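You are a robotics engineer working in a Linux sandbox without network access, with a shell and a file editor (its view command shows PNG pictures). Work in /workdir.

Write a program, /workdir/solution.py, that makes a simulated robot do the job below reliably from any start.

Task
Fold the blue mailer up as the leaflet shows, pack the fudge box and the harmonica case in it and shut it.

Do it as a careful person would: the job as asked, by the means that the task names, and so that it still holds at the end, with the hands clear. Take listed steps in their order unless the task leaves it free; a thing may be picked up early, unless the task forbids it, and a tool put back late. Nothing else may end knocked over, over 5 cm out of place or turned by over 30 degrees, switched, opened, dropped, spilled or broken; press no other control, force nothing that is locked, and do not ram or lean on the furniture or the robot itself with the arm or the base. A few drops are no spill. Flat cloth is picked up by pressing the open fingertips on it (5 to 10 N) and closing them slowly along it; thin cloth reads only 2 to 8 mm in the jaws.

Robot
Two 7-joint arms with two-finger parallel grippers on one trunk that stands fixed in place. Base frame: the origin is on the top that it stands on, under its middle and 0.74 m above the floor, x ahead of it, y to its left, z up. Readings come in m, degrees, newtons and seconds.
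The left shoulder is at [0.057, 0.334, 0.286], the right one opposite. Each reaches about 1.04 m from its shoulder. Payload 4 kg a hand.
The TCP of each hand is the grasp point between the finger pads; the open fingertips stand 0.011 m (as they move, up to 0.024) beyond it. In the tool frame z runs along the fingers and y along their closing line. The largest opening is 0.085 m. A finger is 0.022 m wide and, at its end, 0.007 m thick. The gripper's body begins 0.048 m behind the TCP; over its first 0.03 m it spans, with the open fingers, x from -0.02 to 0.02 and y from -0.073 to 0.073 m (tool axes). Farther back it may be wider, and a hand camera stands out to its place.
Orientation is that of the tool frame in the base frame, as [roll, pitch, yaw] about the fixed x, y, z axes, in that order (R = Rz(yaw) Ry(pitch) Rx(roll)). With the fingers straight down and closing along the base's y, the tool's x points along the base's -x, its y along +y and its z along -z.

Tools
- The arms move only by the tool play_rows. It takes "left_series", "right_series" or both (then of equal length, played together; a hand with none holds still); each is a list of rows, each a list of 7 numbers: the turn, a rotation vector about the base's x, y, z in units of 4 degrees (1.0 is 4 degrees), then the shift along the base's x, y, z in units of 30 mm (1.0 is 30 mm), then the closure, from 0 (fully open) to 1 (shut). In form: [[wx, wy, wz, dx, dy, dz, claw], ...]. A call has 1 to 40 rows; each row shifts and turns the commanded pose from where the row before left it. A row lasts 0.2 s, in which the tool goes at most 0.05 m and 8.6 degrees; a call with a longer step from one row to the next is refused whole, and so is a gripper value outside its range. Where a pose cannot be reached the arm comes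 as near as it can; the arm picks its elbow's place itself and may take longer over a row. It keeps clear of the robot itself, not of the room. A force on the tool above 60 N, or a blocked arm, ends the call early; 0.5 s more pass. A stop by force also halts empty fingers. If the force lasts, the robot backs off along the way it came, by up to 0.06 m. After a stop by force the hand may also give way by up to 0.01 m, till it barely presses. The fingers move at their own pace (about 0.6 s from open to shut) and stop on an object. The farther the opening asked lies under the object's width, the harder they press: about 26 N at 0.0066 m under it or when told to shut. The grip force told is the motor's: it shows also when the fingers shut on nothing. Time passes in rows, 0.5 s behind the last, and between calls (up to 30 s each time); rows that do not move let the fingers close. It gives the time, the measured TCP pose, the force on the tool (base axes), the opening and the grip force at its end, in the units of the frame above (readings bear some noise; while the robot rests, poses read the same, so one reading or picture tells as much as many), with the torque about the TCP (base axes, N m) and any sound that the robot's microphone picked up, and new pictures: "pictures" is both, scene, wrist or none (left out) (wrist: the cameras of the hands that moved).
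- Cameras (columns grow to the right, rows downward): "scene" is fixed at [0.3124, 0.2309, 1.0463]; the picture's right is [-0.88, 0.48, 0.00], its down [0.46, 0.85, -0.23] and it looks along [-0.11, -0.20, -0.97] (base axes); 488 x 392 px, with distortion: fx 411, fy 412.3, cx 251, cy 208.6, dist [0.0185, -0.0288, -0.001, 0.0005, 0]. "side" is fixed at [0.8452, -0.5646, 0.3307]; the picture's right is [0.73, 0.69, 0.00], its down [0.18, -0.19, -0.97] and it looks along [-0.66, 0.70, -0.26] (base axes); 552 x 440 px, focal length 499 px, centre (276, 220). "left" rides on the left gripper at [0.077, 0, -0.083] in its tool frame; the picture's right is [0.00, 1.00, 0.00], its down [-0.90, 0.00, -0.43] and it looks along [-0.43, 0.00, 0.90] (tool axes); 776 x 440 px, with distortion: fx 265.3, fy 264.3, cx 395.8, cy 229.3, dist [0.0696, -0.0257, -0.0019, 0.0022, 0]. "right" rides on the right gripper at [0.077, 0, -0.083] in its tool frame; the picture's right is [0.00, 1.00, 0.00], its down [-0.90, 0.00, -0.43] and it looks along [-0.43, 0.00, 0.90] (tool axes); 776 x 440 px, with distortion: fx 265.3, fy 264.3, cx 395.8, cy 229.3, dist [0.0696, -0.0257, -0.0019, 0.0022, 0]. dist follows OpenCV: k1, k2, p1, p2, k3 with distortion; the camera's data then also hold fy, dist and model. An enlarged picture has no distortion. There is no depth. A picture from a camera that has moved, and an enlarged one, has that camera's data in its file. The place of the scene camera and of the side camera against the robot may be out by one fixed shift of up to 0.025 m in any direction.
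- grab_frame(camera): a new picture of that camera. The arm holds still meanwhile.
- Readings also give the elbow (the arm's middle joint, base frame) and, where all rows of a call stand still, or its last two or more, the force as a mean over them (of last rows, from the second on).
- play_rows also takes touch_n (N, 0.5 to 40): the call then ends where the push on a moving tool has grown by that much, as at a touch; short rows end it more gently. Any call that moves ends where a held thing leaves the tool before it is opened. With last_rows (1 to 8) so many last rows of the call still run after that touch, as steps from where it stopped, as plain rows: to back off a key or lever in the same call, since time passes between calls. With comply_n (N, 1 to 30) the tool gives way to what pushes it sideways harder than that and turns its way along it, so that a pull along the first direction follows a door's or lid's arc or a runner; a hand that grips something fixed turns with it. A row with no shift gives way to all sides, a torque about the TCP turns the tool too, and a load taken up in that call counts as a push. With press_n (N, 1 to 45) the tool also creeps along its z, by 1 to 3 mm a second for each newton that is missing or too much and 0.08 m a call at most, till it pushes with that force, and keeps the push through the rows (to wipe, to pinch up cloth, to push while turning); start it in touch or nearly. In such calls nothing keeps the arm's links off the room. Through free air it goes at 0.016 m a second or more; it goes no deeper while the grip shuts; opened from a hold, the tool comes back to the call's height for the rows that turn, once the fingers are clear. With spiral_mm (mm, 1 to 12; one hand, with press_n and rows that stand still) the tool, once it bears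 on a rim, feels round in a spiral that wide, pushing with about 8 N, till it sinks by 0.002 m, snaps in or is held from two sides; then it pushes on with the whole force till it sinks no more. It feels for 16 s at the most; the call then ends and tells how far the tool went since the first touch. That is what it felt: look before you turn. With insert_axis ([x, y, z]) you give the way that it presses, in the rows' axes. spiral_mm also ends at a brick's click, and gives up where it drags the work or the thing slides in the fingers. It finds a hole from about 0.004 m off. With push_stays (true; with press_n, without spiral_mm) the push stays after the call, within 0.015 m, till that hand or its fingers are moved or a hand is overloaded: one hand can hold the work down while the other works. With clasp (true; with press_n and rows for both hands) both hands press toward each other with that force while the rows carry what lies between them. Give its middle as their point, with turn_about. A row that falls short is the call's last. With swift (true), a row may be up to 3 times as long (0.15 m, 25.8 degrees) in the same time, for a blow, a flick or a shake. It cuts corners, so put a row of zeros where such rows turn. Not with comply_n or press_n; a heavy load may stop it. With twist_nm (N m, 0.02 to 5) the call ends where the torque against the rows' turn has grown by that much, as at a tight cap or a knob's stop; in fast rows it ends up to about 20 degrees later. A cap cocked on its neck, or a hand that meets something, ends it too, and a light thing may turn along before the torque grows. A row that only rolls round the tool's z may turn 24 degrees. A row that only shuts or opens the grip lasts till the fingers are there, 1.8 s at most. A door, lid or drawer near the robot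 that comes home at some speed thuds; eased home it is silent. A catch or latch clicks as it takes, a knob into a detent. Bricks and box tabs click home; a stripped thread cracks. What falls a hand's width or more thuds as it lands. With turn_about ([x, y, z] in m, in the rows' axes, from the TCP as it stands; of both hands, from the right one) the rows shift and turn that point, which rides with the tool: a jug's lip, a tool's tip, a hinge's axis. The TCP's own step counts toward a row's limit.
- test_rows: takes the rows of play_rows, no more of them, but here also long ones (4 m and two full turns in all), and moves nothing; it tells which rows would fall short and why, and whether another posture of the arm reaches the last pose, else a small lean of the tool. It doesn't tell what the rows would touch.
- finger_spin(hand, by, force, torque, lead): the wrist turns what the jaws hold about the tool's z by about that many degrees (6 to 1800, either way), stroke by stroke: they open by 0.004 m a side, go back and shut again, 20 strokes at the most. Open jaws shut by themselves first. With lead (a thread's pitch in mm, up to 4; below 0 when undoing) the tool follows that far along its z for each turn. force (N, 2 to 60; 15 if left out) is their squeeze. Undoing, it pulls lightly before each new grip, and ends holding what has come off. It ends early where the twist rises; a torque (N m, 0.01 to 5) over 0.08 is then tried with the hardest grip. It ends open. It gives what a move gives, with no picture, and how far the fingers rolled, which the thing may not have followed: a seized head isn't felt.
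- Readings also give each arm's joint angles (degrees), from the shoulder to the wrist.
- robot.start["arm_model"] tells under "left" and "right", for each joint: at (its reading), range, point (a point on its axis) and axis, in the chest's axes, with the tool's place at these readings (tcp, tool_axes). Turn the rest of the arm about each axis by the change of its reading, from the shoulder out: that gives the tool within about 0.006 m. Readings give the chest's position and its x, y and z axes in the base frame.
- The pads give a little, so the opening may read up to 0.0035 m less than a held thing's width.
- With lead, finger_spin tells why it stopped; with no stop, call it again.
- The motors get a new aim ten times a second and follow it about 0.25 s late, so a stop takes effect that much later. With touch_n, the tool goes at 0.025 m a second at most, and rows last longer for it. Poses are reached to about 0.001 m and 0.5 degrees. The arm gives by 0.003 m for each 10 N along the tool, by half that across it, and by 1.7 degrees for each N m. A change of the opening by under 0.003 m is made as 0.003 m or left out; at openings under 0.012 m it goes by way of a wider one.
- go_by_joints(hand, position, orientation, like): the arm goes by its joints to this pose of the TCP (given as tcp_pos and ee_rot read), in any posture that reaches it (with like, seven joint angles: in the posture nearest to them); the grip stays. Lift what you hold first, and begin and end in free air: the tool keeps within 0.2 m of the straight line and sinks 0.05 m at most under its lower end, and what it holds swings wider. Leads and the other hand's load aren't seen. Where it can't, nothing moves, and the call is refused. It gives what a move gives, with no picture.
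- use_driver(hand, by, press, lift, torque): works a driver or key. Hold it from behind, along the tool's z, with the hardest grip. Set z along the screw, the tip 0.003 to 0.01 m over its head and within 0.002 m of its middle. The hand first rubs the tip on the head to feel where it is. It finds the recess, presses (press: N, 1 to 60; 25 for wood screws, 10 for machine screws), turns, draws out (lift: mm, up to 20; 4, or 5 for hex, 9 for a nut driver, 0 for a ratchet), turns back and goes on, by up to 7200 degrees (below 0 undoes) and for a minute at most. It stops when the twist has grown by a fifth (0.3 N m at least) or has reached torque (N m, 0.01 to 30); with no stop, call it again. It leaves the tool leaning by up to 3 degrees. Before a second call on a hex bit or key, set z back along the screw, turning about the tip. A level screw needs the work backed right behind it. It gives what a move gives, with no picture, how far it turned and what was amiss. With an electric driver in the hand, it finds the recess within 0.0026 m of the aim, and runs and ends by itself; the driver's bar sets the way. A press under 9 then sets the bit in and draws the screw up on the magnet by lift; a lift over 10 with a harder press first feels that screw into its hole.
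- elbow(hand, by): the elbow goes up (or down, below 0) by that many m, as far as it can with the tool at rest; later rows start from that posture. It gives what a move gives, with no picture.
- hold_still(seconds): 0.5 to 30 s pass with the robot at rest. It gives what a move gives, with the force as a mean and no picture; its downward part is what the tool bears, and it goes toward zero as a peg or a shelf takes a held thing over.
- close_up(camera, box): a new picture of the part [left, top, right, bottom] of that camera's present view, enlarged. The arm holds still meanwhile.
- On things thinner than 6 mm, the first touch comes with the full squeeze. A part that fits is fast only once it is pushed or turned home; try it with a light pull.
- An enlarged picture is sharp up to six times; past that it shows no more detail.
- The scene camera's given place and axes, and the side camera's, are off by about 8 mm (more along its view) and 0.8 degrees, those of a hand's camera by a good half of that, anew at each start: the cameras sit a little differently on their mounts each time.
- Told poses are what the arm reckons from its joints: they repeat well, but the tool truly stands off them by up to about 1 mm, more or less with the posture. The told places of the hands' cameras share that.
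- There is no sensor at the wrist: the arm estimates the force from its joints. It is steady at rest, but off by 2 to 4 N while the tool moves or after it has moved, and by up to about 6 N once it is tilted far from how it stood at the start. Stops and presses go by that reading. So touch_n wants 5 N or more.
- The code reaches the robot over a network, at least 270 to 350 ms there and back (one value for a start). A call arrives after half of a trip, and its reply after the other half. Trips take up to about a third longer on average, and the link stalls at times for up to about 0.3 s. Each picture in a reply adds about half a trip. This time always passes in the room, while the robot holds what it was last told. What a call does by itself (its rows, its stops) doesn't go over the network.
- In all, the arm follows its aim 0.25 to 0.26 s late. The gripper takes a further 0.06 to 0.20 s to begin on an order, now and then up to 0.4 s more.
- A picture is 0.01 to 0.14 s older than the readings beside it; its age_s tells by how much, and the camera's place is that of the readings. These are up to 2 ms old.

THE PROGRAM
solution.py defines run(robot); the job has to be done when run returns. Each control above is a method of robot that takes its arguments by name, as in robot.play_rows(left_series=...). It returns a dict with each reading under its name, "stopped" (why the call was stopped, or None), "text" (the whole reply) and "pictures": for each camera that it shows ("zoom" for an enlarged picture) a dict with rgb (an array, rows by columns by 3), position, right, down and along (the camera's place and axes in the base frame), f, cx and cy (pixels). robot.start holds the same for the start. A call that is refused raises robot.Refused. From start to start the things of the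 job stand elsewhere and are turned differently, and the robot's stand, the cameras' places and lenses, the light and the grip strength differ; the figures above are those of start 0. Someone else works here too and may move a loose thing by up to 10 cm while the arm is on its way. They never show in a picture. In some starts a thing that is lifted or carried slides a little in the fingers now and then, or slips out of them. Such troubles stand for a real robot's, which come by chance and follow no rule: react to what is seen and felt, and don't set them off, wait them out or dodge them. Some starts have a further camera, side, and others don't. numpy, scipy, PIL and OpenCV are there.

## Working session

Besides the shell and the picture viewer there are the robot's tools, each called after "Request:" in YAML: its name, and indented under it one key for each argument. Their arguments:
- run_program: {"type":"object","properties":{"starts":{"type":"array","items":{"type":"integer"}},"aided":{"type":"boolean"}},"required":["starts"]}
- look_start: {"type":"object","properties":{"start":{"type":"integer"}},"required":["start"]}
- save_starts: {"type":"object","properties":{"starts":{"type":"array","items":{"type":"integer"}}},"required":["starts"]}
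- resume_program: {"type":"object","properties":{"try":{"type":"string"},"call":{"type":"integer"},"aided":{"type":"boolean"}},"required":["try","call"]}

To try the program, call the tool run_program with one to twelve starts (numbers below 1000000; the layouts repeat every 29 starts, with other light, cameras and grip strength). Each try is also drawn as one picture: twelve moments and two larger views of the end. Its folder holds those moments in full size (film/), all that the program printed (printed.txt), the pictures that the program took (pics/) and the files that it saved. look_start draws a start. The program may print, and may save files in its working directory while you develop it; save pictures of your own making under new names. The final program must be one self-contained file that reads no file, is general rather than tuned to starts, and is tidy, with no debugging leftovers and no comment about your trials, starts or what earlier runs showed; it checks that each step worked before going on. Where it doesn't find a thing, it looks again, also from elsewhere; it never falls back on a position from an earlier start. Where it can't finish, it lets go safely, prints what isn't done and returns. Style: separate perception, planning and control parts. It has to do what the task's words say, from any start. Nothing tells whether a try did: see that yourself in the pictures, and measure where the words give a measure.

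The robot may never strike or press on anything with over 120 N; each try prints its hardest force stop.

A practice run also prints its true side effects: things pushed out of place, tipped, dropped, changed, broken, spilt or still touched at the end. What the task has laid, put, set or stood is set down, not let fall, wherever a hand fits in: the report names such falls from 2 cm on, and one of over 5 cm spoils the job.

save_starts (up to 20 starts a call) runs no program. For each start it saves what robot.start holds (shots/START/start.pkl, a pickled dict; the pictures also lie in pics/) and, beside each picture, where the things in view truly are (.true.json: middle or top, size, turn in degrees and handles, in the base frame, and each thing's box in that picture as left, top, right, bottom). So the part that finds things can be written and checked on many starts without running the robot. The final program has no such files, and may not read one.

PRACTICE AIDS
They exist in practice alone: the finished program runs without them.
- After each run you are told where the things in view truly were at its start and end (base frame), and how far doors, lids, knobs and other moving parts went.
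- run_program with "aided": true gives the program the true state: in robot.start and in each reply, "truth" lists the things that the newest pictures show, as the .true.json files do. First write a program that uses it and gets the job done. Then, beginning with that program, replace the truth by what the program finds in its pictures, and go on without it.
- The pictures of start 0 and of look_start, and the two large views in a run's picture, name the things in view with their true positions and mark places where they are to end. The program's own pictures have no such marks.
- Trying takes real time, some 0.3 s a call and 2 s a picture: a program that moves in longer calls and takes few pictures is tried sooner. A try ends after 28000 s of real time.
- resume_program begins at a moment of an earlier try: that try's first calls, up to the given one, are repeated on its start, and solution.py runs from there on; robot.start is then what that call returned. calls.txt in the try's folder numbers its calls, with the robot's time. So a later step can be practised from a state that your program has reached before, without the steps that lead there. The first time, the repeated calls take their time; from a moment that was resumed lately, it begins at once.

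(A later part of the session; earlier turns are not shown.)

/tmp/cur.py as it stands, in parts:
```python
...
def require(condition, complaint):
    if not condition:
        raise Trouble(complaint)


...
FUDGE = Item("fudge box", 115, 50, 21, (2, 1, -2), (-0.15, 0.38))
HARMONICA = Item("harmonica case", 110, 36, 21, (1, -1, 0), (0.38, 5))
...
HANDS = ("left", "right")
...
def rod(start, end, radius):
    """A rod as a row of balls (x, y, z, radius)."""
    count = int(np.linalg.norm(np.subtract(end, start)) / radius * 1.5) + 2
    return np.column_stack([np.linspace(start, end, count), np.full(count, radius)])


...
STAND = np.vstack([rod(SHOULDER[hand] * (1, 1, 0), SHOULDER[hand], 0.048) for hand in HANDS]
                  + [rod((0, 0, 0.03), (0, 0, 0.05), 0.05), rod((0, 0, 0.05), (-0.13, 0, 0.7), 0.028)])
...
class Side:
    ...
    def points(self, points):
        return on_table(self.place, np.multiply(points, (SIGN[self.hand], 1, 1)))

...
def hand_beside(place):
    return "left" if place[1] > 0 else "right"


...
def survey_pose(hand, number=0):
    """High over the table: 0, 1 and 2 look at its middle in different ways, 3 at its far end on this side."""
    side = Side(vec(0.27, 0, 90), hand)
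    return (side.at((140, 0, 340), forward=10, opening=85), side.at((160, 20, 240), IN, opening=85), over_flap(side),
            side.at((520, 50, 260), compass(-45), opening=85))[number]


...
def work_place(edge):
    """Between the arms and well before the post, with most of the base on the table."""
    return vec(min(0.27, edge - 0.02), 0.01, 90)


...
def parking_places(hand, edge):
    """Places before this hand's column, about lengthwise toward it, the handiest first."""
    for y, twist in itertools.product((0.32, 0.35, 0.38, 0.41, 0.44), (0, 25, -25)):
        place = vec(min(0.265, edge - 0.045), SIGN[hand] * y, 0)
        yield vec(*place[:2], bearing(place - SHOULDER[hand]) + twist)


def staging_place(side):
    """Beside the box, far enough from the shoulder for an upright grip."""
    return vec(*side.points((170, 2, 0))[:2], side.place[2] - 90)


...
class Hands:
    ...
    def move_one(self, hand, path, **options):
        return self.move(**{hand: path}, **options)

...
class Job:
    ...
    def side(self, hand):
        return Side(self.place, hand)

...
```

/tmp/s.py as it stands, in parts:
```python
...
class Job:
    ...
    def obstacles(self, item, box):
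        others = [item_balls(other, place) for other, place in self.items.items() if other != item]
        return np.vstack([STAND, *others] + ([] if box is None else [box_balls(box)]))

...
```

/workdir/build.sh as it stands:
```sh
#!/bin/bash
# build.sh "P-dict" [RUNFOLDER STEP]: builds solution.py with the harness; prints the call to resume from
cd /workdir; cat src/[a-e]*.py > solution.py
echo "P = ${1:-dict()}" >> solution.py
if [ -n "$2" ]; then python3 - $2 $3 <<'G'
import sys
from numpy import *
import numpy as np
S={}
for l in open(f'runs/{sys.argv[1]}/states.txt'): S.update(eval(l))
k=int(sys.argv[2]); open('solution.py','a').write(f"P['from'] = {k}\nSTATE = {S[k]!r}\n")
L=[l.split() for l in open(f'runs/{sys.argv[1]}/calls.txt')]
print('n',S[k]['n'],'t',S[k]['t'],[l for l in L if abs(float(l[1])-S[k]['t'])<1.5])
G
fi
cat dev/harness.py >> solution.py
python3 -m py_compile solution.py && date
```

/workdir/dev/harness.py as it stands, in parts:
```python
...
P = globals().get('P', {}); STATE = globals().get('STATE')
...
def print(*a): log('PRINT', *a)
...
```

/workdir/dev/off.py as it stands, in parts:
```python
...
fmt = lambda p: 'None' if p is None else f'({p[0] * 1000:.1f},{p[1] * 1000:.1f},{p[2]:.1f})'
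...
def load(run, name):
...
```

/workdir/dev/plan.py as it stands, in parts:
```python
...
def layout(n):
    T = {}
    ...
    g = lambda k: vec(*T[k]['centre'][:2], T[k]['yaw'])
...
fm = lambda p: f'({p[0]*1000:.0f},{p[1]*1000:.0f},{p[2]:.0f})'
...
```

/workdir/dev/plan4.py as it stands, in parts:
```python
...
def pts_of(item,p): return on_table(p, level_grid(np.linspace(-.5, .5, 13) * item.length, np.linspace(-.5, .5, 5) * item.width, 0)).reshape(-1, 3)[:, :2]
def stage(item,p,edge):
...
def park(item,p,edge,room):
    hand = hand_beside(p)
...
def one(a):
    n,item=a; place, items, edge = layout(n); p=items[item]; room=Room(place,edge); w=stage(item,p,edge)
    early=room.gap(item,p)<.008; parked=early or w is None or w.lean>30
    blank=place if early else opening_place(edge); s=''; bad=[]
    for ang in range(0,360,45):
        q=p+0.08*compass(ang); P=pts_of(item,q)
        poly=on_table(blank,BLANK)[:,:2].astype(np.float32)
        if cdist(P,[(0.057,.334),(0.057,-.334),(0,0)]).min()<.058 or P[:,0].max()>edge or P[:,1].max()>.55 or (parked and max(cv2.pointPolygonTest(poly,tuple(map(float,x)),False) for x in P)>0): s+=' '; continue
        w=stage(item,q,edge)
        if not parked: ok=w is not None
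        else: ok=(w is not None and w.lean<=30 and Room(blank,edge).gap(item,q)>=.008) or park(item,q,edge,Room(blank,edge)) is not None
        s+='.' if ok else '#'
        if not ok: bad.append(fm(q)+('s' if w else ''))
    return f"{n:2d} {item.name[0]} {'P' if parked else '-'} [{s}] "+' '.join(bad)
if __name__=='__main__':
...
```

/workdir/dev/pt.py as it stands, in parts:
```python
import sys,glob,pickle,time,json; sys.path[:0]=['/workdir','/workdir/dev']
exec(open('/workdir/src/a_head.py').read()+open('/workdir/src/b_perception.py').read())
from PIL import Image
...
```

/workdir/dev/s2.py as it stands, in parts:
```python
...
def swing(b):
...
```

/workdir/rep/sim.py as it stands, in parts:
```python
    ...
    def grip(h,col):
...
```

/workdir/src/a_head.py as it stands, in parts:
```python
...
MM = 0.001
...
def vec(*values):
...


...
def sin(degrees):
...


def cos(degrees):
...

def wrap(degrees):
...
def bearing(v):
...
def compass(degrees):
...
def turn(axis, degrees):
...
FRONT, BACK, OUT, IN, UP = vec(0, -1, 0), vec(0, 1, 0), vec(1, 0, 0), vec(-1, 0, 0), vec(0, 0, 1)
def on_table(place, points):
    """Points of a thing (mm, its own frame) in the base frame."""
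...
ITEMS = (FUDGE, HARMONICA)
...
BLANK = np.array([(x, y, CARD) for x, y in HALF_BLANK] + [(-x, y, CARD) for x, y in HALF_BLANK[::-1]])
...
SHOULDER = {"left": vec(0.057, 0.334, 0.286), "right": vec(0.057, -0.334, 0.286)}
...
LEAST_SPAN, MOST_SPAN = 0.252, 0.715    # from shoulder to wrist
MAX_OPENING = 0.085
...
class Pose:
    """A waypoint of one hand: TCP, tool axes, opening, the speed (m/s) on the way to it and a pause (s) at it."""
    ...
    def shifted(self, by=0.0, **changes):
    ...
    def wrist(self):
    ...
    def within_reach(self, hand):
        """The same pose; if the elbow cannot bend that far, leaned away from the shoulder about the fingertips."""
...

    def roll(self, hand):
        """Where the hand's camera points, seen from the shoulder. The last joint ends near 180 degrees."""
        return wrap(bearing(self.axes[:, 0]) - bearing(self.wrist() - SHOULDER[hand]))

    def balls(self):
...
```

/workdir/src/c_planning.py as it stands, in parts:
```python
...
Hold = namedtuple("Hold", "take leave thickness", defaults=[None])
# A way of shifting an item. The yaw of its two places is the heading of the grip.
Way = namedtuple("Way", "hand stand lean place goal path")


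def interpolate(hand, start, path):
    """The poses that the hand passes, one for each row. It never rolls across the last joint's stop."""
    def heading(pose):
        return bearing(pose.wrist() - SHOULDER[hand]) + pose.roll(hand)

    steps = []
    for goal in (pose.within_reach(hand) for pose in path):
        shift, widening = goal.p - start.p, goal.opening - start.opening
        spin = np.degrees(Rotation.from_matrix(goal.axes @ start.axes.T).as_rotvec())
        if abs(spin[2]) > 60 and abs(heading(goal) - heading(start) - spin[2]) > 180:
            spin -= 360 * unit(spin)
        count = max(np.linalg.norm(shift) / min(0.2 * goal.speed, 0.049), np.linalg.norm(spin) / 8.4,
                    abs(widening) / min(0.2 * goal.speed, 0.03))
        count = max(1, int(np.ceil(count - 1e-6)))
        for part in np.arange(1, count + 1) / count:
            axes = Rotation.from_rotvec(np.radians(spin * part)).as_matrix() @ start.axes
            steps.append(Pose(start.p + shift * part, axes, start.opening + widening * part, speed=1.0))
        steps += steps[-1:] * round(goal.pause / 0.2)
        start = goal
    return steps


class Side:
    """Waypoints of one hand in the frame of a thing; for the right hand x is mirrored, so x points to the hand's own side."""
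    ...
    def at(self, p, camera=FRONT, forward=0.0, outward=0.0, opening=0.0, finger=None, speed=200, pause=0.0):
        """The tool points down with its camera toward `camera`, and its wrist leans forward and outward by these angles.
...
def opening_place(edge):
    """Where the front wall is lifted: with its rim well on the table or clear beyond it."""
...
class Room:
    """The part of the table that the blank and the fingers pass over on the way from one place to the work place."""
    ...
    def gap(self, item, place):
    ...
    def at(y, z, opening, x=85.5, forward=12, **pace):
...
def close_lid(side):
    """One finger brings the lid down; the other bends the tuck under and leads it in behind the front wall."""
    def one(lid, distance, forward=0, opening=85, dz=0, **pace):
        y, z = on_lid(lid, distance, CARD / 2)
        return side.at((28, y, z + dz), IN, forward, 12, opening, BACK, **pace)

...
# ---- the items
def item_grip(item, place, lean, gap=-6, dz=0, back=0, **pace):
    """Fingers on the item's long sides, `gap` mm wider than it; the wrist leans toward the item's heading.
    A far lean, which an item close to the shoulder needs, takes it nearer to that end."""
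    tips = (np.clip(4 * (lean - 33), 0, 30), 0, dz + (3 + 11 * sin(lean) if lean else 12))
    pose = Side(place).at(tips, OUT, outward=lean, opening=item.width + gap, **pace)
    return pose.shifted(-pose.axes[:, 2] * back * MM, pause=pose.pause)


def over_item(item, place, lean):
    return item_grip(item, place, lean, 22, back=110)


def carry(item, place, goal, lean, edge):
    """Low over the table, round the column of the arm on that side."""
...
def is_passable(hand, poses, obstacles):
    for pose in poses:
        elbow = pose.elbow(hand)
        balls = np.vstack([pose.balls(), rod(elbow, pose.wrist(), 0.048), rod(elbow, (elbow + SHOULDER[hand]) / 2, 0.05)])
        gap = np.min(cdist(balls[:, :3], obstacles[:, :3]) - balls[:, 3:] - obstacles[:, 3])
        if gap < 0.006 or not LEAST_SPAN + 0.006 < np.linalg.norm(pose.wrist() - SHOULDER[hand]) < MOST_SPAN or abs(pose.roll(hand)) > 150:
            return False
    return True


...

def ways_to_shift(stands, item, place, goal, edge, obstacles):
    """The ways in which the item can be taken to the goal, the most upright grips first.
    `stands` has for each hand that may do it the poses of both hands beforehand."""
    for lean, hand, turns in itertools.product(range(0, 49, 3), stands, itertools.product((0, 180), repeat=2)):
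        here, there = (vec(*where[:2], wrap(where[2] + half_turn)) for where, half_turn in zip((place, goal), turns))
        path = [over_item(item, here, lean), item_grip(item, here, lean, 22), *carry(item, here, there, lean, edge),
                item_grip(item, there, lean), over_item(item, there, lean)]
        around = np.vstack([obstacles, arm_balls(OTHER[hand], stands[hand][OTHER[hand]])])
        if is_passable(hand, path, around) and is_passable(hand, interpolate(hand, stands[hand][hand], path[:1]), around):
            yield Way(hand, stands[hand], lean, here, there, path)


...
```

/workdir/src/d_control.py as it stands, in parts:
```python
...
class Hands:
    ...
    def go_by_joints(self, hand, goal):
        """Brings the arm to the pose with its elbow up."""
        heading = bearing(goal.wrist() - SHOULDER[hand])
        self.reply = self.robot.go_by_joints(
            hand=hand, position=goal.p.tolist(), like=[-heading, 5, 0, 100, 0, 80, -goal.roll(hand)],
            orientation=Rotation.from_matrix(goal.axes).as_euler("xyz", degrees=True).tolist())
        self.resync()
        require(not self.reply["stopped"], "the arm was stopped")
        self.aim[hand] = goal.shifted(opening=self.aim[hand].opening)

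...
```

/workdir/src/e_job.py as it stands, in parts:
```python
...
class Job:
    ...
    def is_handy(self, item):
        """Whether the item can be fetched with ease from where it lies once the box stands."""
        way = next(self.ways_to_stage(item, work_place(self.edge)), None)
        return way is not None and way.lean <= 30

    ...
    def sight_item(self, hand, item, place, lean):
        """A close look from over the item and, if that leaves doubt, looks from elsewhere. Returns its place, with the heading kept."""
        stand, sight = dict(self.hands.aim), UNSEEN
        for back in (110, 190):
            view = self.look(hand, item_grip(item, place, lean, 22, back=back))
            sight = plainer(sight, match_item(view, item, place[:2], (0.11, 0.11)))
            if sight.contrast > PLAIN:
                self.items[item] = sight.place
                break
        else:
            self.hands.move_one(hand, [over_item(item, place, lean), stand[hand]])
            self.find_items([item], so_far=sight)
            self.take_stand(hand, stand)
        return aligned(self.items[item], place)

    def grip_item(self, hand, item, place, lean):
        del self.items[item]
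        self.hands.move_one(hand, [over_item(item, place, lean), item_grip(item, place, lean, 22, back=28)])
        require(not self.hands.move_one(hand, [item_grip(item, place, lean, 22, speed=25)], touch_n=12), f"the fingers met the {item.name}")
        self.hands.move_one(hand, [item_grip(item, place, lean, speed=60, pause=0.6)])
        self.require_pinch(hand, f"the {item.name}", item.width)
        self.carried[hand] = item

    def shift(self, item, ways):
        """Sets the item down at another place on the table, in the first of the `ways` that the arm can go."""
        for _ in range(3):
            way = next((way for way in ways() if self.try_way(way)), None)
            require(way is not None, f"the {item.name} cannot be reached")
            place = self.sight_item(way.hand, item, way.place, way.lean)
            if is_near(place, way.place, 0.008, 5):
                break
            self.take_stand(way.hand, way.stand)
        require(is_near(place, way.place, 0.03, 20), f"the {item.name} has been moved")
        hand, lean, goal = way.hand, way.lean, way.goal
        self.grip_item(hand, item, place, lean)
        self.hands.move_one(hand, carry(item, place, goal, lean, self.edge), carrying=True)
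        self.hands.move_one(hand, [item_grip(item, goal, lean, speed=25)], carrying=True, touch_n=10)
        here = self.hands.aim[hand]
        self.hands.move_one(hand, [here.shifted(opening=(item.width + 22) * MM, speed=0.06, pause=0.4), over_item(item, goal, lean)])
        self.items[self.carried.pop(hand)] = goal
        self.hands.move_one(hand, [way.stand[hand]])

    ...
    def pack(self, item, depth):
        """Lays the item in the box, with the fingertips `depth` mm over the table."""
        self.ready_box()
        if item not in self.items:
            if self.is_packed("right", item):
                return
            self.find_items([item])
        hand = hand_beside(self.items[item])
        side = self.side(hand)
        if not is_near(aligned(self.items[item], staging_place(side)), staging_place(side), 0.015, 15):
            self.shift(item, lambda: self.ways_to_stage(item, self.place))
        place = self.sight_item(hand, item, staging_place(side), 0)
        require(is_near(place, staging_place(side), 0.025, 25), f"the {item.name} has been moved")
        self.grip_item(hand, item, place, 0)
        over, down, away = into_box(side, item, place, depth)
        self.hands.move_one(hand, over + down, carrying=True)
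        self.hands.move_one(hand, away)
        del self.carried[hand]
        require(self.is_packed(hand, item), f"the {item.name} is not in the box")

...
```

```bash
cd /workdir; nproc; sed -n 1,12p dev/vw.py; time python3 dev/plan4.py; grep -h "MOVED" runs/07[3-5]*/log.txt | grep -v mailer | cut -c1-150 | head -40
```

```text
2
"""offline helpers: load saved views"""
import sys, glob, pickle, cv2, numpy as np
exec(''.join(open(f).read() for f in sorted(glob.glob('/workdir/src/[a-c]*.py'))))
np.set_printoptions(precision=3, suppress=True, linewidth=200)
def load(path, mount=None):
    d = pickle.load(open(path, 'rb')); pic = dict(d['pic']); pic['rgb'] = cv2.imdecode(np.frombuffer(pic['rgb'], np.uint8), 1)
    h, w = pic['rgb'].shape[:2]; mask = np.unpackbits(d['mask'])[:h * w].reshape(h, w) > 0
    class V(View):
        def cover(s, solids): return mask if solids == 'saved' else View.cover(s, solids)
    v = V(d['cam'], pic, np.r_[d['mount'],0,0][:7] if mount is None else mount, 'saved'); v.d = d; return v
def tpose(v, name):
    m = v.d['truth'].get(name); return None if m is None else vec(m['centre'][0], m['centre'][1], m['yaw'])
11 f P [   #....] (-45,-79,157)
14 h - [....##..] (149,325,113) (172,268,113)
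15 h P [.  .## .] (-72,172,94) (-49,115,94)
18 f P [.. #..#.] (-17,-94,-2) (40,-231,-2)
19 f P [. .###  ] (-53,-155,74) (-76,-212,74) (-53,-269,74)
21 h P [.. .#.  ] (-76,445,-157)
28 h P [.. .# ..] (85,432,134)
304 12 29
real	0m17.919s
user	0m33.416s
sys	0m0.110s
grep: runs/07[3-5]*/log.txt: No such file or directory
```

```bash
cd /workdir; grep -H "MOVED" runs/0[5-7]*/log.txt | grep -v mailer | cut -c6-170 | awk -F'[:#]' '!s[$1]++' | head -40; cat > /tmp/l.py <<'E'
exec(open('/workdir/dev/plan.py').read().split("if __name__ == '__main__':\n  for")[0])
for n in range(29):
    place, items, edge = layout(n); print(n, fm(place), *(fm(p) for p in items.values()), edge)
E
python3 /tmp/l.py
```

```text
061_start90/log.txt:   #17 MOVED harmonica case [0.196, 0.25, 0.011]/-13 -> [0.142, 0.241, 0.011]/-10/0
061_start92/log.txt:   #17 MOVED harmonica case [0.288, 0.268, 0.011]/4 -> [0.279, 0.303, 0.011]/-3/0
065_start101/log.txt:   #149 MOVED fudge box [0.271, -0.163, 0.011]/0 -> [0.216, -0.164, 0.011]/0/0
065_start114/log.txt:   #180 MOVED harmonica case [0.27, 0.178, 0.011]/-2 -> [0.239, 0.216, 0.011]/-2/0
066_start118/log.txt:   #156 MOVED fudge box [0.27, -0.321, 0.011]/-176 -> [0.235, -0.363, 0.011]/-177/0
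069_start21/log.txt:   #235 MOVED fudge box [0.208, 0.003, 0.014]/-85 -> [0.162, -0.003, 0.014]/-85/0
069_start50/log.txt:   #231 MOVED fudge box [0.201, 0.013, 0.014]/-90 -> [0.165, 0.013, 0.014]/-90/0
072_start21/log.txt:   #227 MOVED fudge box [0.197, 0.008, 0.014]/-92 -> [0.202, 0.085, 0.014]/-81/0
0 (236,10,57) (219,-310,-24) (257,391,-53) 0.37
1 (200,124,95) (138,-212,-21) (255,435,45) 0.37
2 (226,34,107) (174,-298,-90) (246,406,-93) 0.37
3 (205,-25,116) (170,-403,-115) (196,250,-13) 0.37
4 (162,117,116) (123,-216,-155) (204,455,-137) 0.32
5 (211,-19,114) (257,-307,29) (288,268,4) 0.37
6 (166,154,88) (69,-172,-34) (257,479,123) 0.32
7 (237,97,119) (227,-320,112) (208,441,-16) 0.37
8 (260,55,119) (211,-350,-89) (283,412,75) 0.37
9 (223,97,97) (72,-207,-32) (255,404,96) 0.37
10 (257,104,83) (96,-209,55) (180,355,180) 0.37
11 (164,186,82) (12,-136,157) (202,479,-42) 0.32
12 (217,-21,88) (185,-355,39) (286,326,147) 0.37
13 (177,138,81) (66,-151,-65) (210,475,119) 0.32
14 (260,-41,75) (268,-342,-63) (229,325,113) 0.37
15 (167,-111,81) (181,-385,-15) (8,172,94) 0.32
16 (155,77,102) (198,-301,-93) (219,339,-155) 0.32
17 (214,-32,101) (225,-379,-129) (254,284,-138) 0.37
18 (207,123,93) (40,-151,-2) (220,429,171) 0.37
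19 (242,64,95) (4,-212,74) (236,364,4) 0.37
20 (240,-23,116) (219,-389,14) (191,364,167) 0.37
21 (109,151,88) (102,-195,158) (4,445,-157) 0.2225
22 (262,-90,105) (247,-449,115) (114,152,-84) 0.37
23 (239,71,63) (180,-206,165) (285,414,97) 0.37
24 (218,-27,125) (258,-375,-7) (317,238,-92) 0.37
25 (210,-49,82) (206,-410,-134) (80,219,40) 0.37
26 (213,-65,96) (195,-400,70) (257,363,-174) 0.37
27 (239,13,128) (271,-320,84) (277,397,91) 0.37
28 (238,68,70) (256,-297,102) (165,432,134) 0.37
```

```bash
cd /workdir; cp -r src old/src_088pre; python3 - <<'E'
import re
p='src/c_planning.py'; s=open(p).read()
s=s.replace('''# A way of shifting an item. The yaw of its two places is the heading of the grip.
Way = namedtuple("Way", "hand stand lean place goal path")
''','''# A way of shifting an item. The yaw of its two places is the heading of the grip, which is askew to the item by `skew`.
Way = namedtuple("Way", "hand stand lean skew place goal path")
''')
s=s.replace('''def interpolate(hand, start, path):
    """The poses that the hand passes, one for each row. It never rolls across the last joint's stop."""
    def heading(pose):
        return bearing(pose.wrist() - SHOULDER[hand]) + pose.roll(hand)

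    steps = []
    for goal in (pose.within_reach(hand) for pose in path):
''','''def round_column(hand, start, goal):
    """The waypoints to the goal: to or from a pose far behind the shoulder, the arm swings about its column."""
    far = max(start, goal, key=lambda pose: abs(pose.swing(hand)))
    angle = (start if far is goal else goal).swing(hand) - far.swing(hand)
    angles = np.arange(25, abs(angle) - 25, 25) if abs(far.swing(hand)) > 120 else []
    stops = [far.swung(hand, np.sign(angle) * part) for part in angles]
    return (stops[::-1] if far is goal else stops) + [goal]


def interpolate(hand, start, path):
    """The poses that the hand passes, one for each row. It never rolls across the last joint's stop."""
    def heading(pose):
        return pose.swing(hand) + pose.roll(hand)

    steps = []
    for goal in [pose.within_reach(hand) for leg in zip([start, *path], path) for pose in round_column(hand, *leg)]:
''')
s=s.replace('''def item_grip(item, place, lean, gap=-6, dz=0, back=0, **pace):
    """Fingers on the item's long sides, `gap` mm wider than it; the wrist leans toward the item's heading.
    A far lean, which an item close to the shoulder needs, takes it nearer to that end."""
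    tips = (np.clip(4 * (lean - 33), 0, 30), 0, dz + (3 + 11 * sin(lean) if lean else 12))
    pose = Side(place).at(tips, OUT, outward=lean, opening=item.width + gap, **pace)
    return pose.shifted(-pose.axes[:, 2] * back * MM, pause=pose.pause)
''','''def off_middle(lean):
    """A far lean, which an item close to the shoulder needs, takes it nearer to its end."""
    return np.clip(4 * (lean - 33), 0, 30)


def item_grip(item, place, lean, gap=-6, dz=0, back=0, **pace):
    """Fingers on the item's long sides, `gap` mm wider than it; the wrist leans toward the item's heading."""
    tips = (off_middle(lean), 0, dz + (3 + 11 * sin(lean) if lean else 12))
    pose = Side(place).at(tips, OUT, outward=lean, opening=item.width + gap, **pace)
    return pose.shifted(-pose.axes[:, 2] * back * MM, pause=pose.pause)


def squared(place, lean, skew):
    """Where the item lies once jaws that came down askew have shut on it."""
    return place + vec(*(compass(place[2]) - compass(place[2] + skew))[:2] * off_middle(lean) * MM, skew)


def jaw_gap(item, skew=0):
    """How much wider than the item the jaws are when they come down."""
    return 22 + item.width / cos(skew) - item.width + 38 * abs(sin(skew)) / cos(skew)
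''')
s=s.replace('''        if gap < 0.006 or not LEAST_SPAN + 0.006 < np.linalg.norm(pose.wrist() - SHOULDER[hand]) < MOST_SPAN or abs(pose.roll(hand)) > 150:
            return False
''','''        span = np.linalg.norm(pose.wrist() - SHOULDER[hand])
        if gap < 0.006 or not LEAST_SPAN + 0.006 < span < MOST_SPAN or abs(pose.roll(hand)) > 150 or abs(pose.swing(hand)) > 172:
            return False
''')
s=s.replace('''def ways_to_shift(stands, item, place, goal, edge, obstacles):
    """The ways in which the item can be taken to the goal, the most upright grips first.
    `stands` has for each hand that may do it the poses of both hands beforehand."""
    for lean, hand, turns in itertools.product(range(0, 49, 3), stands, itertools.product((0, 180), repeat=2)):
        here, there = (vec(*where[:2], wrap(where[2] + half_turn)) for where, half_turn in zip((place, goal), turns))
        path = [over_item(item, here, lean), item_grip(item, here, lean, 22), *carry(item, here, there, lean, edge),
''','''def ways_to_shift(stands, item, place, goal, edge, obstacles):
    """The ways in which the item can be taken to the goal, the squarest and most upright grips first.
    `stands` has for each hand that may do it the poses of both hands beforehand."""
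    skews = [skew for skew in (0, 15, -15, 30, -30) if (item.width + jaw_gap(item, skew)) * MM <= MAX_OPENING]
    for skew, lean, hand, turns in itertools.product(skews, range(0, 49, 3), stands, itertools.product((0, 180), repeat=2)):
        here, there = squared(place + vec(0, 0, turns[0]), lean, skew), goal + vec(0, 0, turns[1])
        path = [over_item(item, here, lean), item_grip(item, here, lean, jaw_gap(item, skew)), *carry(item, here, there, lean, edge),
''')
s=s.replace("yield Way(hand, stands[hand], lean, here, there, path)","yield Way(hand, stands[hand], lean, skew, here, there, path)")
open(p,'w').write(s)
p='src/a_head.py'; s=open(p).read()
s=s.replace('''    def roll(self, hand):
        """Where the hand's camera points, seen from the shoulder. The last joint ends near 180 degrees."""
        return wrap(bearing(self.axes[:, 0]) - bearing(self.wrist() - SHOULDER[hand]))
''','''    def swing(self, hand):
        """Where the wrist is, seen from the shoulder. The first joint ends near 180 degrees."""
        return bearing(self.wrist() - SHOULDER[hand])

    def swung(self, hand, angle):
        spin = turn(UP, angle)
        return Pose(SHOULDER[hand] + spin @ (self.p - SHOULDER[hand]), spin @ self.axes, self.opening)

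    def roll(self, hand):
        """Where the hand's camera points, seen from the shoulder. The last joint ends near 180 degrees."""
        return wrap(bearing(self.axes[:, 0]) - self.swing(hand))
''')
open(p,'w').write(s)
p='src/d_control.py'; s=open(p).read()
s=s.replace('''        heading = bearing(goal.wrist() - SHOULDER[hand])
''','').replace("like=[-heading,","like=[-goal.swing(hand),")
open(p,'w').write(s)
E
cat > dev/plan5.py <<'E'
"""after a shove of 4 to 10 cm: can the items be fetched, and by which kind of grip?"""
exec(open('/workdir/dev/plan4.py').read().split("def one(")[0].split('"""',2)[2])
def one(a):
    n,item=a; place, items, edge = layout(n); p=items[item]; room=Room(place,edge); w=stage(item,p,edge)
    early=room.gap(item,p)<.008; parked=early or w is None or w.lean>30 or w.skew
    blank=place if early else opening_place(edge); s=''; bad=[]; room=Room(blank,edge)
    for d,ang in [(d,a+k*15) for k,d in enumerate((.045,.07,.095)) for a in range(0,360,45)]:
        q=p+d*compass(ang); P=pts_of(item,q)
        poly=on_table(blank,BLANK)[:,:2].astype(np.float32)
        if cdist(P,[(0.057,.334),(0.057,-.334),(0,0)]).min()<.058 or P[:,0].max()>edge or P[:,1].max()>.55 or (parked and max(cv2.pointPolygonTest(poly,tuple(map(float,x)),False) for x in P)>0): s+=' '; continue
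        w=stage(item,q,edge)
        if parked and not (w is not None and w.lean<=30 and not w.skew and room.gap(item,q)>=.008): w=park(item,q,edge,room)
        s+='#' if w is None else 's' if w.skew else '.'
        if w is None: bad.append(fm(q))
    return f"{n:2d} {item.name[0]} {'P' if parked else '-'} [{s}] "+' '.join(bad)
if __name__=='__main__':
    with Pool(2) as P: R=P.map(one,[(n,i) for n in range(29) for i in ITEMS],1)
    f=lambda r:r[r.index('['):r.index(']')]
    print('\n'.join(r for r in R if '#' in f(r) or 's' in f(r))); t=''.join(f(r) for r in R); print(t.count('.'),t.count('s'),t.count('#'),sum(' P ' in r for r in R))
E
time python3 dev/plan5.py
```

```text
 1 f P [  ......   .# ..   .  ..] (70,-230,-21)
 2 f P [.... s... .   .. ..  ...] 
 3 f P [...s.......  .....  ....] 
 6 f P [   .....   .. #.   .. . ] (87,-240,-34)
 7 f - [...................# ...] (135,-295,112)
11 f P [   s....   .....   .....] 
13 f P [. ....s.    ..s.   .s s.] 
14 h - [............s......s s..] 
15 h P [..s...... sss. .. ###  .] (-39,254,94) (-84,197,94) (-74,124,94)
18 f P [.......... .....   ..s..] 
19 f P [.....s  . .#ss    ###   ] (-57,-177,74) (-43,-130,74) (-88,-187,74) (-78,-260,74)
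21 f P [.....s.. ...# .   ..  . ] (34,-213,158)
21 h P [.....s#... .s#  .  .#   ] (4,400,-157) (-31,384,-157) (-78,397,-157)
26 f P [...........s......  ....] 
27 f - [...........s.... ..s... ] 
28 h P [.......... s.....  .  ..] 
982 25 14 29
real	1m21.591s
user	2m35.724s
sys	0m0.161s
```

```bash
cd /workdir; cat > dev/c2.py <<'E'
import sys; sys.path.insert(0,'/workdir/dev')
from off import *
def why(hand, poses, obstacles):
    out=[]; worst=1
    for k,pose in enumerate(poses):
        elbow = pose.elbow(hand)
        balls = np.vstack([pose.balls(), rod(elbow, pose.wrist(), 0.048), rod(elbow, (elbow + SHOULDER[hand]) / 2, 0.05)])
        D=cdist(balls[:, :3], obstacles[:, :3]) - balls[:, 3:] - obstacles[:, 3]; gap=D.min(); span=np.linalg.norm(pose.wrist() - SHOULDER[hand])
        s=('g%.0f/b%d'%(gap*1000,D.min(1).argmin()) if gap<.006 else '')+('s%.0f'%(span*1000) if not LEAST_SPAN+.006<span<MOST_SPAN else '')+('r%.0f'%pose.roll(hand) if abs(pose.roll(hand))>150 else '')+('w%.0f'%pose.swing(hand) if abs(pose.swing(hand))>172 else '')
        worst=min(worst,gap-.006,span-LEAST_SPAN-.006,MOST_SPAN-span,(150-abs(pose.roll(hand)))/500,(172-abs(pose.swing(hand)))/500)
        if s: out.append(f'{k}:{s}')
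    return worst,out
for item,p,edge in [(HARMONICA,(-24,388,-160),.2225),(HARMONICA,(-31,384,-157),.2225),(HARMONICA,(4,400,-157),.2225),(HARMONICA,(-78,397,-157),.2225),(FUDGE,(70,-230,-21),.37),(FUDGE,(87,-240,-34),.32),(FUDGE,(135,-295,112),.37),(HARMONICA,(-39,254,94),.32),(HARMONICA,(-74,124,94),.32),(FUDGE,(-57,-177,74),.37),(FUDGE,(34,-213,158),.2225)]:
    p=vec(*p)*(MM,MM,1); goal=next(g for g in parking_places(hand_beside(p),edge) if Room(opening_place(edge),edge).gap(item,g)>.015); R=[]
    skews = [skew for skew in (0, 15, -15, 30, -30) if (item.width + jaw_gap(item, skew)) * MM <= MAX_OPENING]
    for skew,lean,hand,turns in itertools.product(skews,range(0,49,6),HANDS,itertools.product((0,180),repeat=2)):
        here, there = squared(p + vec(0, 0, turns[0]), lean, skew), goal + vec(0, 0, turns[1])
        path = [over_item(item, here, lean), item_grip(item, here, lean, jaw_gap(item,skew)), *carry(item, here, there, lean, edge), item_grip(item, there, lean), over_item(item, there, lean)]
        w,o=why(hand,path,STAND); w2,o2=why(hand,interpolate(hand,survey_pose(hand),path[:1]),STAND) if w>-.02 else (w,[])
        R.append((min(w,w2),skew,lean,hand,turns,o[:4],o2[:3]))
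    R.sort(key=lambda r:-r[0]); print(item.name,fmt(p),skews)
    for r in R[:2]: print('    %.0f'%(r[0]*1000),*r[1:])
E
python3 dev/c2.py
```

```text
harmonica case (-24.0,388.0,-160.0) [0, 15, -15]
    -6 -15 36 left (0, 0) ['0:w175', '1:w173', '2:w173'] ['28:w175']
    -10 -15 42 left (0, 0) ['0:w177', '1:w175', '2:w175'] ['28:w177']
harmonica case (-31.0,384.0,-157.0) [0, 15, -15]
    -12 -15 36 left (0, 0) ['0:w178', '1:w176', '2:w176'] ['28:w178']
    -16 -15 30 left (0, 0) ['0:w176', '1:s242w173', '2:s245w173', '3:s251'] ['28:w176']
harmonica case (4.0,400.0,-157.0) [0, 15, -15]
    -11 -15 42 left (0, 0) ['0:w178', '1:w175', '2:w175'] ['28:w178']
    -11 -15 36 left (0, 0) ['0:w175', '1:s247', '2:s249'] ['28:w175']
harmonica case (-78.0,397.0,-157.0) [0, 15, -15]
    -1 -15 24 left (0, 0) ['0:w173', '10:s258', '11:s257'] ['27:w173']
    -5 -15 30 left (0, 0) ['0:w174'] ['27:w174']
fudge box (70.0,-230.0,-21.0) [0, 15, -15]
    -1 15 48 right (0, 0) ['1:g5/b0'] []
    -1 15 42 right (0, 0) ['1:g5/b0s257'] []
fudge box (87.0,-240.0,-34.0) [0, 15, -15]
    -5 -15 12 left (180, 180) ['1:g1/b7'] []
    -8 15 48 right (0, 0) ['1:g-2/b0'] []
fudge box (135.0,-295.0,112.0) [0, 15, -15]
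    7 -15 48 right (0, 0) [] []
    6 -15 42 right (0, 0) [] []
harmonica case (-39.0,254.0,94.0) [0, 15, -15]
    -1 15 0 right (0, 180) [] ['11:g5/b10']
    -9 15 6 right (0, 180) ['0:g1/b3', '1:g4/b31', '2:g4/b3'] ['10:g-3/b10', '11:g-3/b10', '12:g-3/b4']
harmonica case (-74.0,124.0,94.0) [0, 15, -15]
    -13 -15 12 right (0, 180) ['0:g6/b22', '1:g-7/b21', '2:g-5/b21'] ['12:g6/b22']
    -16 -15 18 right (0, 180) ['1:g1/b20', '2:g3/b20', '12:g-10/b10'] []
fudge box (-57.0,-177.0,74.0) [0, 15, -15]
    -4 15 12 left (180, 180) ['1:g2/b30', '2:g4/b20'] []
    -6 15 6 left (180, 180) ['1:g-0/b20', '2:g1/b21'] []
fudge box (34.0,-213.0,158.0) [0, 15, -15]
    -4 15 0 left (180, 0) ['1:g2/b2', '3:g2/b3', '4:g3/b3'] []
    -4 0 0 left (180, 0) ['1:g4/b4', '2:g5/b4', '4:g2/b3', '5:g4/b3'] []
```

```bash
cd /workdir; python3 - <<'E'
p='src/c_planning.py'; s=open(p).read()
s=s.replace('''def jaw_gap(item, skew=0):
    """How much wider than the item the jaws are when they come down."""
    return 22 + item.width / cos(skew) - item.width + 38 * abs(sin(skew)) / cos(skew)
''','''def jaw_gap(skew=0):
    """How much wider than the item the jaws are when they come down."""
    return 22 + 0.6 * abs(skew)
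''')
s=s.replace("for skew in (0, 15, -15, 30, -30) if (item.width + jaw_gap(item, skew))","for skew in (0, 10, -10, 20, -20, 30, -30) if (item.width + jaw_gap(skew))")
s=s.replace("jaw_gap(item, skew)","jaw_gap(skew)")
s=s.replace("    return item_grip(item, place, lean, 22, back=110)","    return item_grip(item, place, lean, jaw_gap(), back=110)")
open(p,'w').write(s)
p='src/e_job.py'; s=open(p).read()
s=s.replace("return way is not None and way.lean <= 30","return way is not None and way.lean <= 30 and not way.skew")
s=s.replace("item_grip(item, place, lean, 22, back=back)","item_grip(item, place, lean, jaw_gap(), back=back)")
s=s.replace('''    def grip_item(self, hand, item, place, lean):
        del self.items[item]
        self.hands.move_one(hand, [over_item(item, place, lean), item_grip(item, place, lean, 22, back=28)])
        require(not self.hands.move_one(hand, [item_grip(item, place, lean, 22, speed=25)], touch_n=12), f"the fingers met the {item.name}")
''','''    def grip_item(self, hand, item, place, lean=0, skew=0):
        del self.items[item]
        self.hands.move_one(hand, [over_item(item, place, lean), item_grip(item, place, lean, jaw_gap(skew), back=28)])
        met = self.hands.move_one(hand, [item_grip(item, place, lean, jaw_gap(skew), speed=25)], touch_n=12)
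        require(not met, f"the fingers met the {item.name}")
''')
s=s.replace("place = self.sight_item(way.hand, item, way.place, way.lean)","place = squared(self.sight_item(way.hand, item, way.place, way.lean), way.lean, way.skew)")
s=s.replace("self.grip_item(hand, item, place, lean)\n","self.grip_item(hand, item, place, lean, way.skew)\n")
s=s.replace("(item.width + 22) * MM","(item.width + jaw_gap()) * MM")
s=s.replace("self.grip_item(hand, item, place, 0)","self.grip_item(hand, item, place)")
open(p,'w').write(s)
E
grep -n "22" src/[ce]*.py | grep -i item; time python3 dev/plan5.py
```

```text
 1 f P [  ......   .s ..   .  ..] 
 2 f P [.... s... .   .. ..  ...] 
 3 f P [...s.......  .....  ....] 
 6 f P [   .....   .. s.   .. . ] 
 7 f - [...................s ...] 
13 f P [. ....s.    ..s.   .s s.] 
14 h - [............s......s s..] 
15 h P [..s...... sss. .. s##  .] (-84,197,94) (-74,124,94)
18 f P [.......... .....   ..s..] 
19 f P [.....s  . .sss    s#s   ] (-88,-187,74)
21 f P [.....s.. ...# .   ..  . ] (34,-213,158)
21 h P [.....ss... .ss  .  .s   ] 
26 f P [...........s......  ....] 
27 f - [...........s.... ..s... ] 
28 h P [.......... s.....  .  ..] 
983 34 4 29
real	1m43.691s
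user	3m18.849s
sys	0m0.183s
```

```bash
cd /workdir; ./build.sh "dict(tries=2,live=1,moves=1,to=0)"
```

```text
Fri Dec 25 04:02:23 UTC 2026
```

Request:
resume_program:
  try: "081_start456"
  call: 108
  aided: true

```text
start 456: the program ran to its end; ended at 433 s after 45 calls; force stops 0; side effects: gift box is still touched; picture: runs/088_start456/film.png
truly, at the start (base frame, m): blue mailer middle [0.109, 0.151, 0.002], turned 88.0 degrees; fudge box middle [0.102, -0.195, 0.011], turned 158.0 degrees; blue mailer inside top [0.105, 0.151, 0.003], turned 88.0 degrees; harmonica case middle [0.004, 0.445, 0.011], turned -157.0 degrees; blue mailer left front ear middle [0.191, 0.039, 0.002], turned to -0.0 degrees (shut 90.0, open 0.0); blue mailer front wall middle [0.195, 0.148, 0.002], turned to 0.0 degrees (shut 90.0, open 0.0); blue mailer left outer wall middle [0.105, 0.03, 0.002], turned to -0.0 degrees (shut 90.0, open 0.0); blue mailer right front ear middle [0.197, 0.257, 0.002], turned to -0.0 degrees (shut 90.0, open 0.0); blue mailer left wall top middle [0.104, -0.006, 0.002], turned to 0.0 degrees (shut 90.0, open 0.0); blue mailer left inner wall middle [0.103, -0.041, 0.002], turned to 0.0 degrees (shut 90.0, open 0.0)
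truly, at the end (base frame, m): blue mailer middle [0.208, 0.009, 0.002], turned 84.0 degrees; fudge box middle [0.193, -0.318, 0.011], turned -174.0 degrees; blue mailer inside top [0.204, 0.009, 0.003], turned 84.0 degrees; harmonica case middle [0.179, 0.38, 0.011], turned 21.0 degrees; blue mailer back wall middle [0.122, 0.018, 0.002], turned to 0.0 degrees (shut 90.0, open 0.0); blue mailer left back ear middle [0.112, -0.09, 0.002], turned to 0.0 degrees (shut 90.0, open 0.0); blue mailer right back ear middle [0.135, 0.126, 0.002], turned to 0.2 degrees (shut 90.0, open 0.0); blue mailer left outer wall middle [0.195, -0.111, 0.002], turned to 0.0 degrees (shut 90.0, open 0.0); blue mailer front wall middle [0.294, 0.0, 0.002], turned to 0.0 degrees (shut 90.0, open 0.0); blue mailer right outer wall middle [0.221, 0.129, 0.002], turned to 0.0 degrees (shut 90.0, open 0.0); blue mailer lid middle [0.037, 0.027, 0.002], turned to 0.0 degrees (shut 90.0, open 0.0); blue mailer left wall top middle [0.191, -0.147, 0.002], turned to -0.0 degrees (shut 90.0, open 0.0); blue mailer left lid wing middle [0.027, -0.073, 0.002], turned to 0.1 degrees (shut 90.0, open 0.0); blue mailer right wall top middle [0.225, 0.165, 0.002], turned to 0.0 degrees (shut 90.0, open 0.0); blue mailer left front ear middle [0.281, -0.109, 0.002], turned to -0.0 degrees (shut 90.0, open 0.0); blue mailer right lid wing middle [0.048, 0.128, 0.002], turned to 0.1 degrees (shut 90.0, open 0.0)
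truly, parts that move: blue mailer left front ear turns from 90 (shut) to 0 (open) degrees: -0 at the start, -0 to -0 on the way, -0 at the end; blue mailer front wall turns from 90 (shut) to 0 (open) degrees: 0 at the start, 0 to 0 on the way, 0 at the end; blue mailer left outer wall turns from 90 (shut) to 0 (open) degrees: -0 at the start, -0 to 0.1 on the way, 0 at the end; blue mailer right front ear turns from 90 (shut) to 0 (open) degrees: -0 at the start, -0 to -0 on the way, 0 at the end; blue mailer left wall top turns from 90 (shut) to 0 (open) degrees: 0 at the start, 0 to 0 on the way, -0 at the end; blue mailer left inner wall turns from 90 (shut) to 0 (open) degrees: 0 at the start, 0 to 0 on the way, 0 at the end; blue mailer right outer wall turns from 90 (shut) to 0 (open) degrees: -0 at the start, -0 to -0 on the way, 0 at the end; blue mailer right wall top turns from 90 (shut) to 0 (open) degrees: 0 at the start, 0 to 0 on the way, 0 at the end
```

```bash
cd /workdir; cut -c1-200 runs/088_start456/log.txt | head -70
```

```text
== 0 laying the blank ready #0 t=307
  #4 view1 left M=208,9,2/84/0 
  #5 view2 right M=208,9,2/84/0 
  #7 view3 left M=208,9,2/84/0 
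  #8 view4 right M=208,9,2/84/0 
  #10 view5 left M=208,9,2/84/0 
  #11 view6 right M=208,9,2/84/0 
     fit (206.1,9.8,83.4) share 0.44 err(-1.9,0.8,-0.6)
     fit (207.7,8.3,83.8) share 0.98 err(-0.3,-0.7,-0.2)
     fudge v3:0.16 (192.9,-321.2,182.0) err(-0.1,-3.2,-4.0)
     fudge v4:0.27 (192.2,-318.8,6.0) err(-0.8,-0.8,0.0)
     fudge v6:0.29 (193.2,-318.7,6.0) err(0.2,-0.7,0.0)
     harmo v4:0.14 (-46.0,349.1,118.0) err(-22.0,-38.9,-82.0)
  #13 view7 left M=208,9,2/84/0 
  #14 view8 right M=208,9,2/84/0 
     fudge v8:0.27 (192.2,-318.8,6.0) err(-0.8,-0.8,0.0)
     harmo v8:0.16 (-33.9,361.3,160.0) err(-9.9,-26.7,-40.0)
  #17 view9 left M=208,9,2/84/0 
  #18 view10 right M=208,9,2/84/0 
     fudge v10:0.25 (192.2,-318.8,5.0) err(-0.8,-0.8,-1.0)
     harmo v9:0.45 (-23.9,387.6,19.0) err(0.1,-0.4,-1.0)
     edge 0.2245987080071678 mounts {'left': [0.8, -5.4, 4.7, 11.6, 5.7, 0.3, 0.3], 'right': [-3.6, 1.6, 1.3, 1.0, 9.0, 7.2, 0.3]} q [[16, 3, -20, 97, -5, 89, -36], [25, 2, -10, 97, -6, 89, -35]]
   #21 test_rows: every row is in reach
  #22 t=383 L l[2,3,1]w58.4 r[2,0,-1]w85.1 M=208,9,2/84/0 
  #23 view11 left M=208,9,2/84/0 
     harmo v11:0.35 (-28.0,389.0,21.0) err(-4.0,1.0,1.0)
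  #24 t=385 L l[0,3,2]w70.4 r[2,0,-1]w85.1 M=208,9,2/84/0 
  #25 t=387 L l[-1,0,3]w70.4 r[2,0,-1]w85.1 M=208,9,2/84/0 
  #26 t=390 L l[2,0,0]w36.1 r[2,0,-1]w85.1 M=208,9,2/84/0 
  #27 t=395 L l[0,2,-1]w36.1 r[2,0,-1]w85.1 M=208,9,2/84/0 
  #28 t=397 L l[2,1,1]w36.1 r[2,0,-1]w85.1 M=208,9,2/84/0 
  #29 t=400 L l[0,0,0]w58.4 r[2,0,-1]w85.1 M=208,9,2/84/0 
  #32 view12 left M=208,9,2/84/0 
  #33 view13 right M=208,9,2/84/0 
     fit (207.8,8.5,83.8) share 0.99 err(-0.2,-0.5,-0.2)
     fit (207.8,8.5,83.8) share 0.99 err(-0.2,-0.5,-0.2)
  #35 view14 left M=208,9,2/84/0 
  #36 view15 right M=208,9,2/84/0 
  #38 view16 left M=208,9,2/84/0 
  #39 view17 right M=208,9,2/84/0 
  #41 view18 left M=208,9,2/84/0 
  #42 view19 right M=208,9,2/84/0 
     fit (207.7,8.4,83.8) share 0.98 err(-0.3,-0.6,-0.2)
     fit (207.8,8.3,83.8) share 0.98 err(-0.2,-0.7,-0.2)
  #44 t=432 R l[0,2,3]w85.1 r[0,-5,27]w85.6 M=208,9,2/84/0 
  #45 view20 left M=208,9,2/84/0 
     fit (208.1,8.5,83.8) share 0.92 err(0.1,-0.5,-0.2)
== end #45 t=432 M=208,9,2/84/0  {'fudge box': [0.193, -0.318, 0.011], 'harmonica case': [0.179, 0.38, 0.011]}
```

```bash
cd /workdir; cat > dev/plan6.py <<'E'
"""items shoved from the staging place"""
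exec(open('/workdir/dev/plan4.py').read().split("def one(")[0].split('"""',2)[2])
def one(a):
    edge,item,hand=a; box=work_place(edge); side=Side(box,hand); out=[f'{edge} {item.name} {hand}']
    for y in range(-100,101,25):
        s=''
        for x in (115,120,125,130,135,140,145,150,160,180,200,230,260):
            q=vec(*side.points((x,y,0))[:2],staging_place(side)[2]); P=pts_of(item,q)
            if x-item.width/2<89 or q[0]>edge-.01 or cdist(P,[(0.057,.334),(0.057,-.334),(0,0)]).min()<.058: s+=' '; continue
            w=stage(item,q,edge); s+='#' if w is None else 's' if w.skew else '.'
        out.append(f'{y:5d} [{s}]')
    return out
if __name__=='__main__':
    with Pool(2) as P: R=P.map(one,[(e,i,'left') for e in (.37,.2225) for i in ITEMS],1)
    for rows in zip(*R): print(''.join(r.ljust(30) for r in rows))
E
time python3 dev/plan6.py; cat runs/088_start456/states.txt | head -c 300; python3 - <<'E'
import pickle
d=pickle.load(open('/workdir/runs/088_start456/view011.pkl','rb')); print(d['truth']['harmonica case'])
E
```

```text
0.37 fudge box left           0.37 harmonica case left      0.2225 fudge box left         0.2225 harmonica case left    
 -100 [             ]          -100 [             ]          -100 [             ]          -100 [             ]         
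  -75 [.............]           -75 [.............]           -75 [             ]           -75 [             ]         
  -50 [.............]           -50 [.............]           -50 [             ]           -50 [             ]         
  -25 [ss...........]           -25 [.............]           -25 [             ]           -25 [             ]         
    0 [####ssss.....]             0 [#ssssss......]             0 [####ssss.....]             0 [#ssssss......]         
   25 [########s....]            25 [####sssss....]            25 [########s....]            25 [####sssss....]         
   50 [#########....]            50 [#######ss....]            50 [#########... ]            50 [#######ss....]         
   75 [########s....]            75 [#######ss....]            75 [########s... ]            75 [#######ss... ]         
  100 [########s....]           100 [#######ss....]           100 [########s... ]           100 [#######ss... ]         
{0: {'t': 306.6, 'n': 0, 'place': None, 'edge': None, 'items': {}, 'mounts': {'left': [0.0, 0.0, 0.0, 0.0, 0.0, 0.0, 0.0], 'right': [0.0, 0.0, 0.0, 0.0, 0.0, 0.0, 0.0], 'scene': [0.0, 0.0, 0.0, 0.0, 0.0, 0.0, 0.0]}, 'aim': {'left': ([0.2704, 0.141, 0.351], [[0.9838835393913137, -0.001121182478133189{'name': 'harmonica case', 'centre': [-0.024, 0.388, 0.011], 'size': [0.11, 0.036, 0.021], 'yaw': -160.0, 'tilt': 0, 'foot_top_z': [0.0, 0.021]}
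real	0m51.283s
user	1m32.115s
sys	0m0.076s
```

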